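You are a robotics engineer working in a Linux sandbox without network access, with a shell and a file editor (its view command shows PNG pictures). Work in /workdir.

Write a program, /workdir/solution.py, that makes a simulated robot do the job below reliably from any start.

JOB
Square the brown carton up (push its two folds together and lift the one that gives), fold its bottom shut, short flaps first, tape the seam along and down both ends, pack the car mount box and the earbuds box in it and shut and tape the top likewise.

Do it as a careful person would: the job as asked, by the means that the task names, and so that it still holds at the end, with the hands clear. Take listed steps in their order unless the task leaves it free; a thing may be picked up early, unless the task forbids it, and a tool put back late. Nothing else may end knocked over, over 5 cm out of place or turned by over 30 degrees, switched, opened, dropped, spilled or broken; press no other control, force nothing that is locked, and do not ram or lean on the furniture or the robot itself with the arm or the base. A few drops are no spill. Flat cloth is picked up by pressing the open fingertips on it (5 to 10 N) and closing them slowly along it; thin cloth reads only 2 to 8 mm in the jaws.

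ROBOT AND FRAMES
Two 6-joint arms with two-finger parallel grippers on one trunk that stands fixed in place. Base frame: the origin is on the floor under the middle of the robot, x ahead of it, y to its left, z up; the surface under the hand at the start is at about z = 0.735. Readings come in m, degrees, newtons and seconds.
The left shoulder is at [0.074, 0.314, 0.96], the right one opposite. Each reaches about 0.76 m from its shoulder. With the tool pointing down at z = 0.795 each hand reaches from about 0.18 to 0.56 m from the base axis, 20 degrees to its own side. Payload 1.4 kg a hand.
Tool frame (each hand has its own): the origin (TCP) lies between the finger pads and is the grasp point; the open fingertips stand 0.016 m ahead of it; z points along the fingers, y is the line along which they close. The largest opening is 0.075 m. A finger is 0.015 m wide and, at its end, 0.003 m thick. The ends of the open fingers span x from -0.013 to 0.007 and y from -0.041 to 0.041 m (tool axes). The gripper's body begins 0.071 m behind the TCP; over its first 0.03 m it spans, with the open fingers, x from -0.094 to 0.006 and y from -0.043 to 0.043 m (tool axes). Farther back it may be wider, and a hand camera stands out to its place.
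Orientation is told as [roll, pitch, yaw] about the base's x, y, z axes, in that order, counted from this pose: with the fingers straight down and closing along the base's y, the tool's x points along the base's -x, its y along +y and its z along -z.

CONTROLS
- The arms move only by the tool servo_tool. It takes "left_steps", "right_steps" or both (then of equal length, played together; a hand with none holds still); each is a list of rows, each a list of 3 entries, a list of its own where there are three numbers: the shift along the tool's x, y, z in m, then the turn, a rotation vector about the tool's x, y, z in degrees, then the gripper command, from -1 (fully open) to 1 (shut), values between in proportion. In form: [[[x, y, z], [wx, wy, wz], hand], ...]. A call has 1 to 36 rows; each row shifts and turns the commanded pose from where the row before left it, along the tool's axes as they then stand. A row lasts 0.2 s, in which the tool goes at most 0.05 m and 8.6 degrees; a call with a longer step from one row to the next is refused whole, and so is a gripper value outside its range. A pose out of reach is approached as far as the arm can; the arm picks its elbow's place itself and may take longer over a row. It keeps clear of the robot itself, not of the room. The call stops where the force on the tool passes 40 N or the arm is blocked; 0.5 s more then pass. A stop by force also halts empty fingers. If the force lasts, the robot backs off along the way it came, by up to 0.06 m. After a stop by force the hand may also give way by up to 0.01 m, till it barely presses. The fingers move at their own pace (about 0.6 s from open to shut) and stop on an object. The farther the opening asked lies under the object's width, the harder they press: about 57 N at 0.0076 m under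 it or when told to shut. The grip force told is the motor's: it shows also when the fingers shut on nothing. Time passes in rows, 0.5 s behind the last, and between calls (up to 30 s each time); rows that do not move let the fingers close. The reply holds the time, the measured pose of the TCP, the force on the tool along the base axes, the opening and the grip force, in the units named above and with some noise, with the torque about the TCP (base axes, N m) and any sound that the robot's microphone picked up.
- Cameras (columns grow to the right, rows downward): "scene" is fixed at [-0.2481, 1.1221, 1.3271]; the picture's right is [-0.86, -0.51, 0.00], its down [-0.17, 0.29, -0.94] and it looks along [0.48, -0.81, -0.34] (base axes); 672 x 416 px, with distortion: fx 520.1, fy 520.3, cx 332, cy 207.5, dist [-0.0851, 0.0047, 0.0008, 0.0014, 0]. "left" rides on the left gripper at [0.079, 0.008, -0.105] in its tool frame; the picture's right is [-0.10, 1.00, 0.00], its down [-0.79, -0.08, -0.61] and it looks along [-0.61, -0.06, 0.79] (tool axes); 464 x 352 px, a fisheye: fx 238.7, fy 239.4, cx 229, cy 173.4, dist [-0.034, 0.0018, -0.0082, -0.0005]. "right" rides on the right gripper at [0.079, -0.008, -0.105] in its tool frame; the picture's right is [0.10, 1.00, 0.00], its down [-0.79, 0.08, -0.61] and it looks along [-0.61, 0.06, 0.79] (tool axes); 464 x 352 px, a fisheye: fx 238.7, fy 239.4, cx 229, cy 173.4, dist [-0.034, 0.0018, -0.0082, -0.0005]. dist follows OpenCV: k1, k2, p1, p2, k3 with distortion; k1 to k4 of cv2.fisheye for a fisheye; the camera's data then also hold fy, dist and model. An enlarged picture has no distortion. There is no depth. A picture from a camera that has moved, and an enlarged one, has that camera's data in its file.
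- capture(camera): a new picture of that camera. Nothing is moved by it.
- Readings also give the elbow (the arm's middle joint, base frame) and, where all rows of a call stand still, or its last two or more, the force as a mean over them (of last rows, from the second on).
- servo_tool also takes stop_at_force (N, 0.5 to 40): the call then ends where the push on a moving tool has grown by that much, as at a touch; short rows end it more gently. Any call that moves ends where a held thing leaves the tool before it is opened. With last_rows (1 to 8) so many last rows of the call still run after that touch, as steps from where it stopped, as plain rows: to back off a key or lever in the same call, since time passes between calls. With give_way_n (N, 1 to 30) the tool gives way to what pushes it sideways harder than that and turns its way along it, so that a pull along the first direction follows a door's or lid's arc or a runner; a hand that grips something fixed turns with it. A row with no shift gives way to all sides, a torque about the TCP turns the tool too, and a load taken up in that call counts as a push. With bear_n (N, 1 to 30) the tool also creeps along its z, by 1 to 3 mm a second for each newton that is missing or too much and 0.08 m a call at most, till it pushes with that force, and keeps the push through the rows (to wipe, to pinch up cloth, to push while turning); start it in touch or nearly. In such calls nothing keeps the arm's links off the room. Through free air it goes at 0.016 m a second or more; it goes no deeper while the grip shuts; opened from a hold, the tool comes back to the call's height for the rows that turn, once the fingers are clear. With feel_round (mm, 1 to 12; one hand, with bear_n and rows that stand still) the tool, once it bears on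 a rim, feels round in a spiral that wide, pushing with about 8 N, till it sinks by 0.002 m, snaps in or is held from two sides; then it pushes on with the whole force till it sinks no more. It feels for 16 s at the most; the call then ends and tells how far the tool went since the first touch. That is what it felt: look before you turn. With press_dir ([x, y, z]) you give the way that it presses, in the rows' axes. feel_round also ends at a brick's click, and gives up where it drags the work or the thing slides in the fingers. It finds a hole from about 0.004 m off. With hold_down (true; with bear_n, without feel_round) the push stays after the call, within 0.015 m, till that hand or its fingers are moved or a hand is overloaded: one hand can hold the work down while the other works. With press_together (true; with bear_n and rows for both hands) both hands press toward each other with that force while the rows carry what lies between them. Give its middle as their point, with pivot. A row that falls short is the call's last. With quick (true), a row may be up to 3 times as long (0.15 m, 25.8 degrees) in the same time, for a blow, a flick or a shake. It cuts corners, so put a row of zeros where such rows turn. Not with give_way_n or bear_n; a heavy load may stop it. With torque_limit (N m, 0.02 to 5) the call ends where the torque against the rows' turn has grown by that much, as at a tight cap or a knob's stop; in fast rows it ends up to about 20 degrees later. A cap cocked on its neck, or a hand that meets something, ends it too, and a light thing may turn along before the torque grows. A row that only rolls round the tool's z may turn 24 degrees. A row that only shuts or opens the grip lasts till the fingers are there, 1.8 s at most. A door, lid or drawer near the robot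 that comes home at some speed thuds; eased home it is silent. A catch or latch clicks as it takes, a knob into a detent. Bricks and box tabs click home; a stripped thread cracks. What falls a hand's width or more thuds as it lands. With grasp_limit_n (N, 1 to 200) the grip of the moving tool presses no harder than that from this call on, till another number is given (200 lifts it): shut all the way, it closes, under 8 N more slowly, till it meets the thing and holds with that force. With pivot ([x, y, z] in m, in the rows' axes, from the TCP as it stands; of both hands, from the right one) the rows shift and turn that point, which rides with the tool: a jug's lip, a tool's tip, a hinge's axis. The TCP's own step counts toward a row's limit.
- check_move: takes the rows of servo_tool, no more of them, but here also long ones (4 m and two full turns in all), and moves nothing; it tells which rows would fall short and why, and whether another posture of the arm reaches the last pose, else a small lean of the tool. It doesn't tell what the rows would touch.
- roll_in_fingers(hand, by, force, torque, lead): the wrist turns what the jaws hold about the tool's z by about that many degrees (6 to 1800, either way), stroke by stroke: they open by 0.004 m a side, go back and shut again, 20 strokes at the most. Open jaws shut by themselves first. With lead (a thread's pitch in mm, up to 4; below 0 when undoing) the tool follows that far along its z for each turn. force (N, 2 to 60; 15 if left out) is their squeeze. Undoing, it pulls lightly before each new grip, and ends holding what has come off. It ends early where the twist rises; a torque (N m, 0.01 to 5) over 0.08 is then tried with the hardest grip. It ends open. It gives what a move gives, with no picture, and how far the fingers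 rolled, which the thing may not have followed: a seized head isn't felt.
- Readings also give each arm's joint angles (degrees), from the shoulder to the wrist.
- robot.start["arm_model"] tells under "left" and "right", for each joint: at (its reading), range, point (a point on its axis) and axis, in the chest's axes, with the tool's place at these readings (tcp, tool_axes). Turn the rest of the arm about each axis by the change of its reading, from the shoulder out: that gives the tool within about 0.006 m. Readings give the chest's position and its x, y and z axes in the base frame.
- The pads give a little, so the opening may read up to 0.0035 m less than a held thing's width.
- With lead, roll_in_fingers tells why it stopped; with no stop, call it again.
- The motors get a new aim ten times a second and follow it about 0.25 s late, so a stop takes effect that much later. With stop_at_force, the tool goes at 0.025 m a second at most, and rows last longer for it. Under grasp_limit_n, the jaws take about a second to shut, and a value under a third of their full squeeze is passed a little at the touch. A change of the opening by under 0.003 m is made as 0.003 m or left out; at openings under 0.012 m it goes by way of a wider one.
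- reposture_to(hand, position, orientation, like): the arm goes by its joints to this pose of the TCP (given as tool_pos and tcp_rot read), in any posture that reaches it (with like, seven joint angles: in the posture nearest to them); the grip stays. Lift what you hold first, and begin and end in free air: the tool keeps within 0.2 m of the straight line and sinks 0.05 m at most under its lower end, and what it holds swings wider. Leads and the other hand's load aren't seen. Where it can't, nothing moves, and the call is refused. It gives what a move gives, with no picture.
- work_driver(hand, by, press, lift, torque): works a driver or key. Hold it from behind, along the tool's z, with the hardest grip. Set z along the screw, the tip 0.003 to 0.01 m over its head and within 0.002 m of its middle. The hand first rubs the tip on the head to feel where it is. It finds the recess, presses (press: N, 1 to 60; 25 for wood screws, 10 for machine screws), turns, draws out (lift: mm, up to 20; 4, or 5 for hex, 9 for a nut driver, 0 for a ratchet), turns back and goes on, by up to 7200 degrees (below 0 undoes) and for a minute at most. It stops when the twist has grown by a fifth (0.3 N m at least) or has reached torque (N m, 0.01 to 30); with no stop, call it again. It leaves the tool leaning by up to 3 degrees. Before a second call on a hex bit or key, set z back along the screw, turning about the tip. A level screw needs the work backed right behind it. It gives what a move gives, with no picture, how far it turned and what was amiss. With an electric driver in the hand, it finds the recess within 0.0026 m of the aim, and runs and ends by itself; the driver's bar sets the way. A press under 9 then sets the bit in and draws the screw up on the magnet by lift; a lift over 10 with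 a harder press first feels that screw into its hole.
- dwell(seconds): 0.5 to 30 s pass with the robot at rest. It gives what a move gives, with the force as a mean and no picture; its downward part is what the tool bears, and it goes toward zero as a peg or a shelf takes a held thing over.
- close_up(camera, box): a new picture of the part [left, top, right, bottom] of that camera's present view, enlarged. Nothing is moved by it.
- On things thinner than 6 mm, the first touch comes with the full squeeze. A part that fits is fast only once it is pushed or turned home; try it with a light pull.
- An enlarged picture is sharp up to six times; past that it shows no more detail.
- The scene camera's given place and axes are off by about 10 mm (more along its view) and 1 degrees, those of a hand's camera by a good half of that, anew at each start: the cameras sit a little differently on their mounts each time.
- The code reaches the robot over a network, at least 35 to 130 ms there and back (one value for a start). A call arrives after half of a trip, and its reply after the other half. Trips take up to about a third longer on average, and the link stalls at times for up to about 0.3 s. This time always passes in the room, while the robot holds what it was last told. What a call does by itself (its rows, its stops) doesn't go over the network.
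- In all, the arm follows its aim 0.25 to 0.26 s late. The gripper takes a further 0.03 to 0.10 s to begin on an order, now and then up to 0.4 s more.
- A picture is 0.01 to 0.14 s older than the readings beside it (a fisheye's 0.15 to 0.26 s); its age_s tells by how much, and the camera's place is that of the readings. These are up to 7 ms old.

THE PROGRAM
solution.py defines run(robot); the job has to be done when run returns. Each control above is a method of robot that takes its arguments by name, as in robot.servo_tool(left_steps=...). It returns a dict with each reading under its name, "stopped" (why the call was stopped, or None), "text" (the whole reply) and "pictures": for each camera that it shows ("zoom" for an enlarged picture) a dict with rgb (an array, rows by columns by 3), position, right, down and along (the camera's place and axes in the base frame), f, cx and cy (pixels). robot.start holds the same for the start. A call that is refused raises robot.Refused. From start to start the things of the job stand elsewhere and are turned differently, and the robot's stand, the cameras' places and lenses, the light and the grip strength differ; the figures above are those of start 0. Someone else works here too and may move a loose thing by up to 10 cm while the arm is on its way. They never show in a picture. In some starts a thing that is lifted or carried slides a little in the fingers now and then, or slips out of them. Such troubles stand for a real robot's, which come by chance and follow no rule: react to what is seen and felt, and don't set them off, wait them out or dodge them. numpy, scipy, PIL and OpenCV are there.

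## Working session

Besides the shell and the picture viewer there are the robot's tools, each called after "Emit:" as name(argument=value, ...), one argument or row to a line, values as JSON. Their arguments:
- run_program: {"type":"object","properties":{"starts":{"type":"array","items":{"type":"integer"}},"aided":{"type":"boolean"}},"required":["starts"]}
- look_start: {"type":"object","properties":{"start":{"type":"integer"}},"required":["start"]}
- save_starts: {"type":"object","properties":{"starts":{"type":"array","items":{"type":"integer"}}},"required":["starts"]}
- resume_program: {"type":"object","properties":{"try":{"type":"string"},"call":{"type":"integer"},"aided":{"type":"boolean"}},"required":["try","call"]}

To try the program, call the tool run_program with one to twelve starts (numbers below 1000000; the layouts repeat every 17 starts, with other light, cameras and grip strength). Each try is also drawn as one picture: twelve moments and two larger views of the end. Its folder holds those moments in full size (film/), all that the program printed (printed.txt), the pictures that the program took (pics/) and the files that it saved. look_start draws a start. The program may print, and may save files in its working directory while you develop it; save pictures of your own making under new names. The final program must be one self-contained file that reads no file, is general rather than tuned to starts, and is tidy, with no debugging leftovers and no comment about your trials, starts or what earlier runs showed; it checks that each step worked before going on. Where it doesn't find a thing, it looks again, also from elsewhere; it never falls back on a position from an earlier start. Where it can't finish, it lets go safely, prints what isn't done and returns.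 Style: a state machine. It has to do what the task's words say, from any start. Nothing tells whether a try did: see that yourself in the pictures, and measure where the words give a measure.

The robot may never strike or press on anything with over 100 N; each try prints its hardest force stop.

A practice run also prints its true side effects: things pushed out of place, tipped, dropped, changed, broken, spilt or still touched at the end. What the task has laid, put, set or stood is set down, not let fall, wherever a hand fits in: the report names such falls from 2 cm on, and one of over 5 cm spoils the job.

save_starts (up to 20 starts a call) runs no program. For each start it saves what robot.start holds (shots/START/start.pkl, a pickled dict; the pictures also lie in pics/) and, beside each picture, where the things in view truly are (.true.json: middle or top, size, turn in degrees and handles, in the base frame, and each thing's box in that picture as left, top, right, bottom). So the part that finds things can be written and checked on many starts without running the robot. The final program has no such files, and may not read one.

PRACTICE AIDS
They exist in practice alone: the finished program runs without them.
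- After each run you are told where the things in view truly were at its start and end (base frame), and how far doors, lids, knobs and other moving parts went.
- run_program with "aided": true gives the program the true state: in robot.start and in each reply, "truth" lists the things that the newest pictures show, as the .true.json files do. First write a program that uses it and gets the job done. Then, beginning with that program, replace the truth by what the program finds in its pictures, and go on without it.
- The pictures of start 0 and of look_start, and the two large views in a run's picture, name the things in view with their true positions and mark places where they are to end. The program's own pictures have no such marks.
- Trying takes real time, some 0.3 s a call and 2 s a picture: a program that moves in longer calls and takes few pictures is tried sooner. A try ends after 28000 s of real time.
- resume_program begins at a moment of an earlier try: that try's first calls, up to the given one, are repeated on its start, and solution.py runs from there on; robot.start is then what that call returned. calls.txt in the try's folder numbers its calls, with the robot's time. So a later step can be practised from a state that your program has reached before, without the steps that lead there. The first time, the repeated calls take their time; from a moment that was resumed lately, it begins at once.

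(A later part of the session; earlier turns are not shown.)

```bash
cd /workdir; grep -l popped runs/*/printed.txt; cut -c1-200 runs/008_start0/printed.txt | head -20; cut -c1-200 runs/023_start0/printed.txt | head -16; grep -n -A9 "def flap_pinch\|def tipped" src/x_lib.py; cut -c1-230 runs/043_start0/printed.txt | grep -v TEXT | tail -32
```

```text
runs/009_start0/printed.txt
runs/010_start0/printed.txt
hold t=38.1 l p=[0.4585, 0.0018, 0.9149] r=[-11.1, -16.4, 0.2] F=[4.9, -3.0, 1.6] o=0.0 d=[ 2.6 -1.  16.7] q=[34, 43, 0, 61, 56, 90, 33] 
at t=40.8 r p=[0.3147, -0.0728, 0.8866] r=[60.0, 10.0, -72.9] F=[-0.9, 0.6, 2.3] o=0.0 d=[ 0.4  2.5 10. ] q=[44, -2, 0, 169, -46, 108, 112] 
push35 carton [0.425, -0.014, 0.743] -89.0 0 kb=0 kt=-0 kw=102 fb=0 ft=0 lb=-0 lt=-0 lw=78 rb=-0 rt=-0 rw=78
rel carton [0.425, -0.014, 0.743] -90.0 0 kb=0 kt=-0 kw=102 fb=0 ft=0 lb=-0 lt=-0 lw=78 rb=-0 rt=-0 rw=78
at t=45.0 r p=[0.3341, -0.0732, 0.8782] r=[62.1, 11.3, -73.0] F=[-2.1, -0.4, 2.9] o=0.0 d=[ 3.7  2.1 19.3] q=[40, 8, 0, 168, -58, 106, 111] 
push60 carton [0.431, -0.012, 0.743] -90.0 0 kb=5 kt=-0 kw=106 fb=0 ft=0 lb=-0 lt=-0 lw=74 rb=-0 rt=-0 rw=74
rel carton [0.431, -0.012, 0.743] -90.0 0 kb=2 kt=-0 kw=107 fb=0 ft=0 lb=-0 lt=-0 lw=73 rb=-0 rt=-0 rw=73
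at t=49.9 r p=[0.3587, -0.0746, 0.8635] r=[61.2, 10.5, -73.4] F=[-5.0, -1.3, 3.9] o=0.0 d=[ 1.5  0.7 14.5] q=[36, 15, 0, 164, -60, 102, 109] 
push90 carton [0.448, -0.004, 0.743] -90.0 0 kb=3 kt=-0 kw=122 fb=0 ft=0 lb=-0 lt=-0 lw=58 rb=-0 rt=-0 rw=58
rel carton [0.448, -0.004, 0.743] -90.0 0 kb=2 kt=-0 kw=122 fb=0 ft=0 lb=-0 lt=-0 lw=58 rb=-0 rt=-0 rw=58
at t=56.0 r p=[0.3902, -0.0767, 0.8602] r=[59.1, 9.6, -73.6] F=[-1.6, 0.7, -2.3] o=0.0 d=[-3.5 -1.4  1.5] q=[31, 17, 0, 157, -53, 98, 106] 
push130 carton [0.468, 0.002, 0.743] -87.0 0 kb=2 kt=-0 kw=126 fb=0 ft=0 lb=-0 lt=-0 lw=54 rb=-0 rt=-0 rw=54
rel carton [0.468, 0.002, 0.743] -87.0 0 kb=2 kt=-0 kw=127 fb=1 ft=0 lb=-0 lt=-0 lw=53 rb=-0 rt=-0 rw=53
 carton [0.468, 0.002, 0.743] -87.0 0 kb=2 kt=-0 kw=127 fb=1 ft=0 lb=-0 lt=-0 lw=53 rb=-0 rt=-0 rw=53
s0 t=47 c [0.42  0.01  0.819] x [-0.01 -1.    0.  ] top [ 1.   -0.01  0.  ] wall 84 
 t=55.5 r p=[0.4194, 0.0893, 0.8673] r=[17.1, -12.8, -0.1] F=[-3.9, -4.7, 3.1] o=0.0 d=[ 2.  -2.5 19. ] q=[43, 50, 0, 60, 49, 86, 42] 
bent t=56 c [0.42  0.073 0.8  ] x [-0.01 -1.    0.05] top [ 1.   -0.01  0.  ] wall 135 
rel t=82 c [0.419 0.023 0.82 ] x [-0.01 -1.   -0.  ] top [ 1.   -0.01  0.  ] wall 92 
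later t=82 c [0.419 0.023 0.82 ] x [-0.01 -1.   -0.  ] top [ 1.   -0.01  0.  ] wall 92 
shut t=96 c [0.423 0.023 0.825] x [-0.02 -1.   -0.01] top [ 1.   -0.02 -0.08] wall 92 kb=-13
hang t=100 c [0.339 0.01  0.902] x [ 0.09 -0.98 -0.16] top [ 0.59  0.18 -0.78] wall 88 kb=-5
72 t=102 c [0.4   0.008 0.892] x [ 0.05 -0.98 -0.17] top [ 0.19  0.17 -0.97] wall 83 kb=11 ft=8
loose t=104 c [0.394 0.034 0.881] x [-0.01 -1.   -0.  ] top [ 0.22 -0.   -0.98] wall 80 ft=2
90 t=107 c [0.423 0.034 0.867] x [-0.02 -1.   -0.  ] top [-0.  0. -1.] wall 80 kb=2 ft=2
clear t=108 c [0.423 0.034 0.867] x [-0.02 -1.   -0.  ] top [-0.  0. -1.] wall 80 kb=2 ft=2
 t=114.6 l p=[0.4203, 0.1366, 0.9793] r=[-26.0, -22.4, 10.7] F=[-3.2, 5.5, 2.0] o=0.0 d=[ 2.2 17.1 13.4] q=[16, 8, 0, 102, 40, 76, 25] 
 t=114.6 r p=[0.4192, -0.0727, 0.9708] r=[26.3, -20.9, -10.9] F=[-3.2, -7.0, 1.9] o=0.0 d=[  3.8 -20.2   5. ] q=[25, 13, 0, 98, 38, 80, 34] 
push45 t=115 c [0.427 0.034 0.867] x [-0.01 -1.   -0.  ] top [-0.  0. -1.] wall 79 kb=-1 kt=2 lb=18 rb=20
rel t=116 c [0.427 0.034 0.867] x [-0. -1. -0.] top [ 0.  0. -1.] wall 79 kb=-1 kt=2 lb=5 rb=7
 t=118.7 l p=[0.4343, 0.1281, 0.9592] r=[-15.0, -26.8, 8.3] F=[-0.8, 8.1, 4.4] o=0.0 d=[13.7 28.  26.7] q=[22, 12, 0, 100, 38, 90, 27] 
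191:def flap_pinch(c,th,phi,be,sg,yaw=0,w=0,r=.048):
192-    M=Rz(yaw)@Ry(th); s=np.radians(phi); f=M@A(-np.cos(s),0,-np.sin(s)); m=M@A(-np.sin(s),0,np.cos(s)); b=np.radians(be)
193-    return c+M@A(-.051,w,.0765)+f*r, frame(-f*np.cos(b)+M[:,1]*np.sin(b),y=m*sg)
194:def tipped(x,y,th): return A(x,y,.741+.127*np.sin(np.radians(th))+.078*np.cos(np.radians(th)))
195-STIFF=A(80,80,80,11,11,11)
196-def bear(h,p,R,F,at=A(0,0,.016),more=()):
197-    """command under which the tool stands at (p,R) while it pushes with F at the point at (tool axes)"""
198-    q=ik(h,p,R)[0]; tau=np.zeros(6)
199-    for f,pt in ((F,at),*more):
200-        for i in range(6):
201-            p1,R1=fk(h,q+np.eye(6)[i]*.1); p0,R0_=fk(h,q); tau[i]+=(p1+R1@pt-p0-R0_@pt)@f/np.radians(.1)
202-    return fk(h,q+np.degrees(tau/STIFF))
carton t=344 c [ 0.446 -0.15   0.867] x [ 0.1 -1.  -0. ] top [ 0.  0. -1.] wall 88 {'kb': 90, 'kt': 1, 'fb': 90, 'rb': 96}
!! reach left [0.55 0.2  1.  ] [-10. -45. -70.] [ -0.  59.  14. 101.  44. -72.] -25.6
in 349.1 aim [232. -45.] 66 F -1 0 got [227. -24.   3.] rot err [-0. -1.  0.] true [232. -24. -18.] I [3. 3. 3.] F [ 5.5 -6.2  2.2] carton [-18.  -0.  -2.]
in 350.0 aim [226. -30.] 66 F -1 0 got [224. -23.   1.] rot err [-0. -1. -0.] true [229. -23. -20.] I [ 4. -1.  2.] F [ 6.  -4.9  1. ] carton [-22.   0.  -2.]
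in 351.1 aim [220. -15.] 66 F -1 0 got [220. -11.  -0.] rot err [-0. -1. -0.] true [226. -11. -21.] I [ 4. -3.  2.] F [ 5.7 -7.7  2.1] carton [-25.   0.  -3.]
in 352.4 aim [214. -30.] 66 F -1 0 got [214. -32.  -1.] rot err [-0. -1. -1.] true [220. -32. -23.] I [ 4. -2.  3.] F [ 1.1 -1.   0.1] carton [-32.  -0.  -4.]
in 353.4 aim [208. -45.] 66 F -1 0 got [205. -45.   0.] rot err [ 0. -1. -1.] true [210. -44. -20.] I [ 6. -2.  3.] F [-0.2 -2.8 -1.2] carton [-41.  -0.  -4.]
HEARD 356.1 snap
off 356.1 aim [270. -30.] 60 F 0 0 got [275. -34.   1.] rot err [ 0. -1.  0.] true [278. -33. -15.] I [ 2. -0.  3.] F [-6.8 -4.1 -2.3] carton [-41.  -0.  -4.]
```

```bash
cd /workdir; ls; cat mk.sh; wc -l p/*.py; cat p/00_base.py p/10_arm.py
```

```text
__pycache__
mk.sh
mock
mont.py
p
pics
runs
shots
solution.py
src
start0
v
#!/bin/bash
# mk.sh "script ..." [run prefix whose saved state is restored]
cd /workdir; cat p/[0-9]*.py p/dev.py > solution.py
if [ -n "$2" ]; then
  f=$(find runs/$2* -name state.txt | head -1); g=$(find runs/$2* -name log.txt | head -1)
  if [ -n "$f" ]; then python3 - $f ${3:-1e9} >> solution.py <<'P'
import sys
L=[eval(l) for l in open(sys.argv[1])]; L=[x for x in L if x[0]<=float(sys.argv[2])+.01]
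print('STATES=',repr(L[-1:]))
P
  else (echo "RESUME=["; sed 's/$/,/' $g; echo "]") >> solution.py; fi
fi
cat $1 >> solution.py; python3 -m py_compile solution.py
   77 p/00_base.py
  211 p/10_arm.py
  268 p/20_see.py
  167 p/30_eyes.py
   87 p/dev.py
  810 total
"""Squares a flat carton up, tapes its bottom, packs two boxes in it and tapes its top."""
import itertools
from collections import namedtuple

import cv2
import numpy as np
from scipy import ndimage, optimize
from scipy.spatial.transform import Rotation


# ---------------------------------------------------------------- geometry (m, degrees)

def vec(*values):
    return np.array(values, float)


X, Y, UP, ZERO = vec(1, 0, 0), vec(0, 1, 0), vec(0, 0, 1), vec(0, 0, 0)
TOOL_DOWN = np.diag([-1.0, 1.0, -1.0])


def sin(angle):
    return np.sin(np.radians(angle))


def cos(angle):
    return np.cos(np.radians(angle))


def atan2(y, x):
    return np.degrees(np.arctan2(y, x))


def wrap(angle, period=360):
    return (angle + period / 2) % period - period / 2


def norm(v):
    return float(np.linalg.norm(v))


def unit(v):
    return np.asarray(v, float) / norm(v)


def cross(a, b):
    return vec(a[1] * b[2] - a[2] * b[1], a[2] * b[0] - a[0] * b[2], a[0] * b[1] - a[1] * b[0])


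def level(v):
    return v * vec(1, 1, 0)


def heading(angle):
    return vec(cos(angle), sin(angle), 0)


def turn(rotvec):
    return cv2.Rodrigues(np.radians(np.asarray(rotvec, float)))[0]


def rotvec(R):
    return np.degrees(Rotation.from_matrix(R).as_rotvec())


def rpy(roll, pitch, yaw):
    return turn(UP * yaw) @ turn(Y * pitch) @ turn(X * roll) @ TOOL_DOWN


def angles(R):
    return Rotation.from_matrix(R @ TOOL_DOWN).as_euler('xyz', degrees=True)


def frame(z, x=None, y=None):
    """Axes with the given z, and x or y as near as can be to the one given."""
    z = unit(z)
    x = unit(x - z * (x @ z)) if y is None else unit(cross(y, z))
    return np.stack([x, cross(z, x), z], 1)


# ---------------------------------------------------------------- the arms

JOINT_LOW, JOINT_HIGH = vec(-148, -88, 24, -88, 2, -118), vec(173, 118, 175, 88, 178, 118)
STIFFNESS = vec(80, 80, 80, 10, 10, 10)          # N m / rad
DEAD_BAND = vec(.25, .55, .6, .55, .53, .4)     # degrees of command that friction swallows
LOAD_FRICTION = 0.05                             # and this share of the load's deflection
DROOP = vec(0, .28, .05, -.1, 0, 0)
TIP = vec(0, 0, .016)
OPEN, SHUT = -1.0, 1.0

# A place for the point `at` of the tool, which pushes on the world with `push` when it is there.
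Goal = namedtuple('Goal', 'p R grip push at', defaults=(None, ZERO, TIP))


class Trouble(Exception):
    """A step did not come out as it should."""


def gap(width):
    """The gripper command for an opening."""
    return float(np.clip(1 - 2 * width / .075, OPEN, SHUT))


class Arm:
    """One soft arm. It plans in true joint angles and adds what load, push and friction take."""

    def __init__(self, name, reply):
        self.name = name
        self.side = 1.0 if name == 'left' else -1.0
        self.shoulder = vec(.06, .3 * self.side, .96)
        self.offset = np.zeros(6)       # true joint angles less those read
        self.shift = ZERO               # the shoulder's true place less the one told
        self.trim = np.zeros(6)
        self.lag = np.zeros(6)
        self.weight, self.weight_at = 0.0, ZERO
        self.grip = OPEN
        self.read(reply)
        self.resync()

    def chain(self, q):
        """The TCP's pose, and a point on each joint's axis and that axis."""
        links = ((-self.side * UP, 0, vec(.02, 0, 0)), (Y, 0, vec(0, 0, .264)),
                 (Y, -90, vec(.245, 0, .06)), (Y, -90, vec(0, 0, -.074)),
                 (self.side * X, -90, ZERO), (self.side * UP, 0, vec(-.044, 0, -.1663)))
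        p, R, points, axes = self.shoulder + self.shift, np.eye(3), [], []
        for angle, (axis, zero, link) in zip(q, links):
            points.append(p)
            axes.append(R @ axis)
            R = R @ turn(axis * (angle + zero))
            p = p + R @ link
        return p, R @ TOOL_DOWN, np.array(points), np.array(axes)

    def fk(self, q):
        return self.chain(q)[:2]

    def ik(self, p, R):
        """Joint angles for a pose of the TCP, and the degrees left to the nearest limit."""
        wrist = p + R @ vec(-.044, 0, -.1663) - self.shoulder - self.shift
        azimuth = atan2(wrist[1], wrist[0])
        local = turn(-UP * azimuth) @ R
        pitch = atan2(-local[0, 2], -local[2, 2])
        roll = np.degrees(np.arcsin(np.clip(local[1, 2], -1, 1)))
        rest = (turn(Y * pitch) @ turn(X * roll)).T @ local @ TOOL_DOWN
        out, up = np.hypot(*wrist[:2]) - .02 + .074 * sin(pitch), wrist[2] + .074 * cos(pitch)
        upper, fore = .264, np.hypot(.245, .06)
        stretch = (out ** 2 + up ** 2 - upper ** 2 - fore ** 2) / (2 * upper * fore)
        bend = np.degrees(np.arccos(np.clip(stretch, -1, 1)))
        q2 = atan2(out, up) - atan2(fore * sin(bend), upper + fore * cos(bend))
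        q3 = bend + atan2(.06, .245)
        q = vec(-self.side * azimuth, q2, q3, wrap(pitch + 180 - q2 - q3), 90 + self.side * roll,
                self.side * atan2(rest[1, 0], rest[0, 0]))
        elbow = bend - 12 if stretch < 1 else -12 - 100 * (stretch - 1)
        return q, min((q - JOINT_LOW).min(), (JOINT_HIGH - q).min(), elbow)

    def joints(self, goal):
        return self.ik(goal.p - goal.R @ goal.at, goal.R)[0]

    def deflection(self, q, force, at):
        """Degrees by which each joint's command must lead for the point `at` to exert a force."""
        p, R, points, axes = self.chain(q)
        return np.degrees(np.cross(axes, p + R @ at - points) @ force / STIFFNESS)

    def told_joints(self, p, R):
        """The joint readings that go with a pose as the robot tells it."""
        return self.ik(p + self.shift, R)[0]

    def calibrate(self, offset, shift):
        self.q = self.q + offset - self.offset
        self.offset, self.shift = offset, shift

    def read(self, reply):
        self.read_pose = np.array(reply[self.name + '_tool_pos']), rpy(*reply[self.name + '_tcp_rot'])
        self.read_joints = self.told_joints(*self.read_pose)
        self.opening = reply[self.name + '_opening']
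        self.force = np.array(reply[self.name + '_wrist_force'])

    def pose(self, at=TIP):
        """Where the point `at` of the tool has got to, and the tool's axes."""
        p, R = self.fk(self.read_joints + self.offset)
        return p + R @ at, R

    def resync(self):
        """After a stop the robot's commanded pose is the measured one."""
        self.command = self.read_pose
        self.q = self.read_joints + self.offset
        self.lead = np.zeros(6)

    def row(self, q, lead, grip):
        """The servo row to the joint angles q, with `lead` more for a push."""
        self.lag = np.clip(self.lag + (q + lead - self.q - self.lead) / .4, -1, 1)
        self.q, self.lead, self.grip = q, lead, grip
        bent = lead + self.deflection(q, UP * self.weight, self.weight_at)
        aim = q - self.offset - DROOP + self.trim + bent
        band = DEAD_BAND + LOAD_FRICTION * abs(bent)
        band[1] += .9 * max(0, sin(q[1]))
        aim += self.lag * band
        p, R = self.fk(np.clip(aim, JOINT_LOW + 1.5, JOINT_HIGH - 1.5))
        p0, R0 = self.command
        shift, spin = R0.T @ (p - self.shift - p0), rotvec(R0.T @ R)
        share = 1 / max(1, norm(shift) / .049, norm(spin) / 8.4)
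        self.command = p0 + R0 @ shift * share, R0 @ turn(spin * share)
        return [(shift * share).tolist(), (spin * share).tolist(), float(grip)]

    def leg(self, q0, goal, shares, by_joints):
        """Joint angles along a straight line to the goal, in space or in the joints."""
        if by_joints:
            q1 = self.joints(goal)
            return [q0 + (q1 - q0) * s for s in shares]
        p, R = self.fk(q0)
        p, spin = p + R @ goal.at, rotvec(R.T @ goal.R)
        return [self.joints(goal._replace(p=p + (goal.p - p) * s, R=R @ turn(spin * s)))
                for s in shares]

    def duration(self, q0, lead0, goal, by_joints, speed):
        """Rows that a leg takes at a speed in m/s."""
        poses = [self.fk(q) for q in self.leg(q0, goal, np.linspace(0, 1, 5), by_joints)]
        far = sum(norm(b[0] + b[1] @ goal.at - a[0] - a[1] @ goal.at) for a, b in zip(poses, poses[1:]))
        tcp = sum(norm(b[0] - a[0]) for a, b in zip(poses, poses[1:]))
        spin = sum(norm(rotvec(a[1].T @ b[1])) for a, b in zip(poses, poses[1:]))
        lead = self.deflection(self.joints(goal), goal.push, goal.at)
        return int(np.ceil(max(1, far / speed / .2, tcp / .04, spin / min(7.5, 3 + speed * 40),
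                               abs(lead - lead0).max() / 3.5)))


class Body:
    """Both arms, moved together through lists of goals."""

    def __init__(self, robot):
        self.robot = robot
        self.left, self.right = self.arms = Arm('left', robot.start), Arm('right', robot.start)
        self.time, self.sounds = 0.0, ''

    def note(self, reply):
        self.time = reply.get('time_s', self.time)
        self.sounds += str(reply.get('heard', ''))
        for arm in self.arms:
            if arm.name + '_tool_pos' in reply:
                arm.read(reply)
        return reply

    def play(self, plans, **options):
        """Runs (joints, lead, grip) points; returns False if the robot stopped short."""
        for first in range(0, len(next(iter(plans.values()))), 36):
            rows = {arm.name + '_steps': [arm.row(*point) for point in plan[first:first + 36]]
                    for arm, plan in plans.items()}
            reply = self.note(self.robot.servo_tool(**rows, **options))
            short = [arm for arm in plans if reply['stopped'] or f'\n{arm.name} hand' in '\n' + reply['text']]
            for arm in short:
                arm.resync()
            if short:
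                return False
        return True

    def anchor(self, arm):
        """In free air: makes the robot's commanded pose the one that is on record here."""
        p, R = arm.command
        q = arm.told_joints(p, R)
        self.note(self.robot.reposture_to(hand=arm.name, position=p.tolist(), orientation=angles(R).tolist(),
                                          like=np.insert(q, 2, 0).tolist()))

    def move(self, routes, speed=.15, by_joints=False, **options):
        """routes: for each arm a goal or a list of them; the arms pass their goals in step."""
        routes = {arm: [route] if isinstance(route, Goal) else route for arm, route in routes.items()}
        plans = {arm: [(arm.q, arm.lead, arm.grip)] for arm in routes}
        for k in range(max(map(len, routes.values()))):
            goals = {arm: route[min(k, len(route) - 1)] for arm, route in routes.items()}
            count = max(arm.duration(*plans[arm][-1][:2], goal, by_joints, speed)
                        for arm, goal in goals.items())
            shares = np.arange(1, count + 1) / count
            for arm, goal in goals.items():
                q0, lead0, grip = plans[arm][-1]
                path = arm.leg(q0, goal, shares, by_joints)
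                lead = arm.deflection(path[-1], goal.push, goal.at)
                grip = grip if goal.grip is None else goal.grip
                plans[arm] += [(q, lead0 + (lead - lead0) * s, grip) for q, s in zip(path, shares)]
        return self.play({arm: plan[1:] for arm, plan in plans.items()}, **options)

    def settle(self, *arms):
        """In free air: takes out what is left between the planned and the reached angles."""
        for arm in arms:
            error = arm.q - arm.read_joints - arm.offset
            arm.trim = np.clip(arm.trim + .7 * error, -4, 4)
        self.play({arm: [(arm.q, arm.lead, arm.grip)] for arm in arms})

    def grip(self, arm, grip, rows=4, **options):
        self.play({arm: [(arm.q, arm.lead, grip)] * rows}, **options)

    def wait(self, seconds):
        self.note(self.robot.dwell(seconds=seconds))
```

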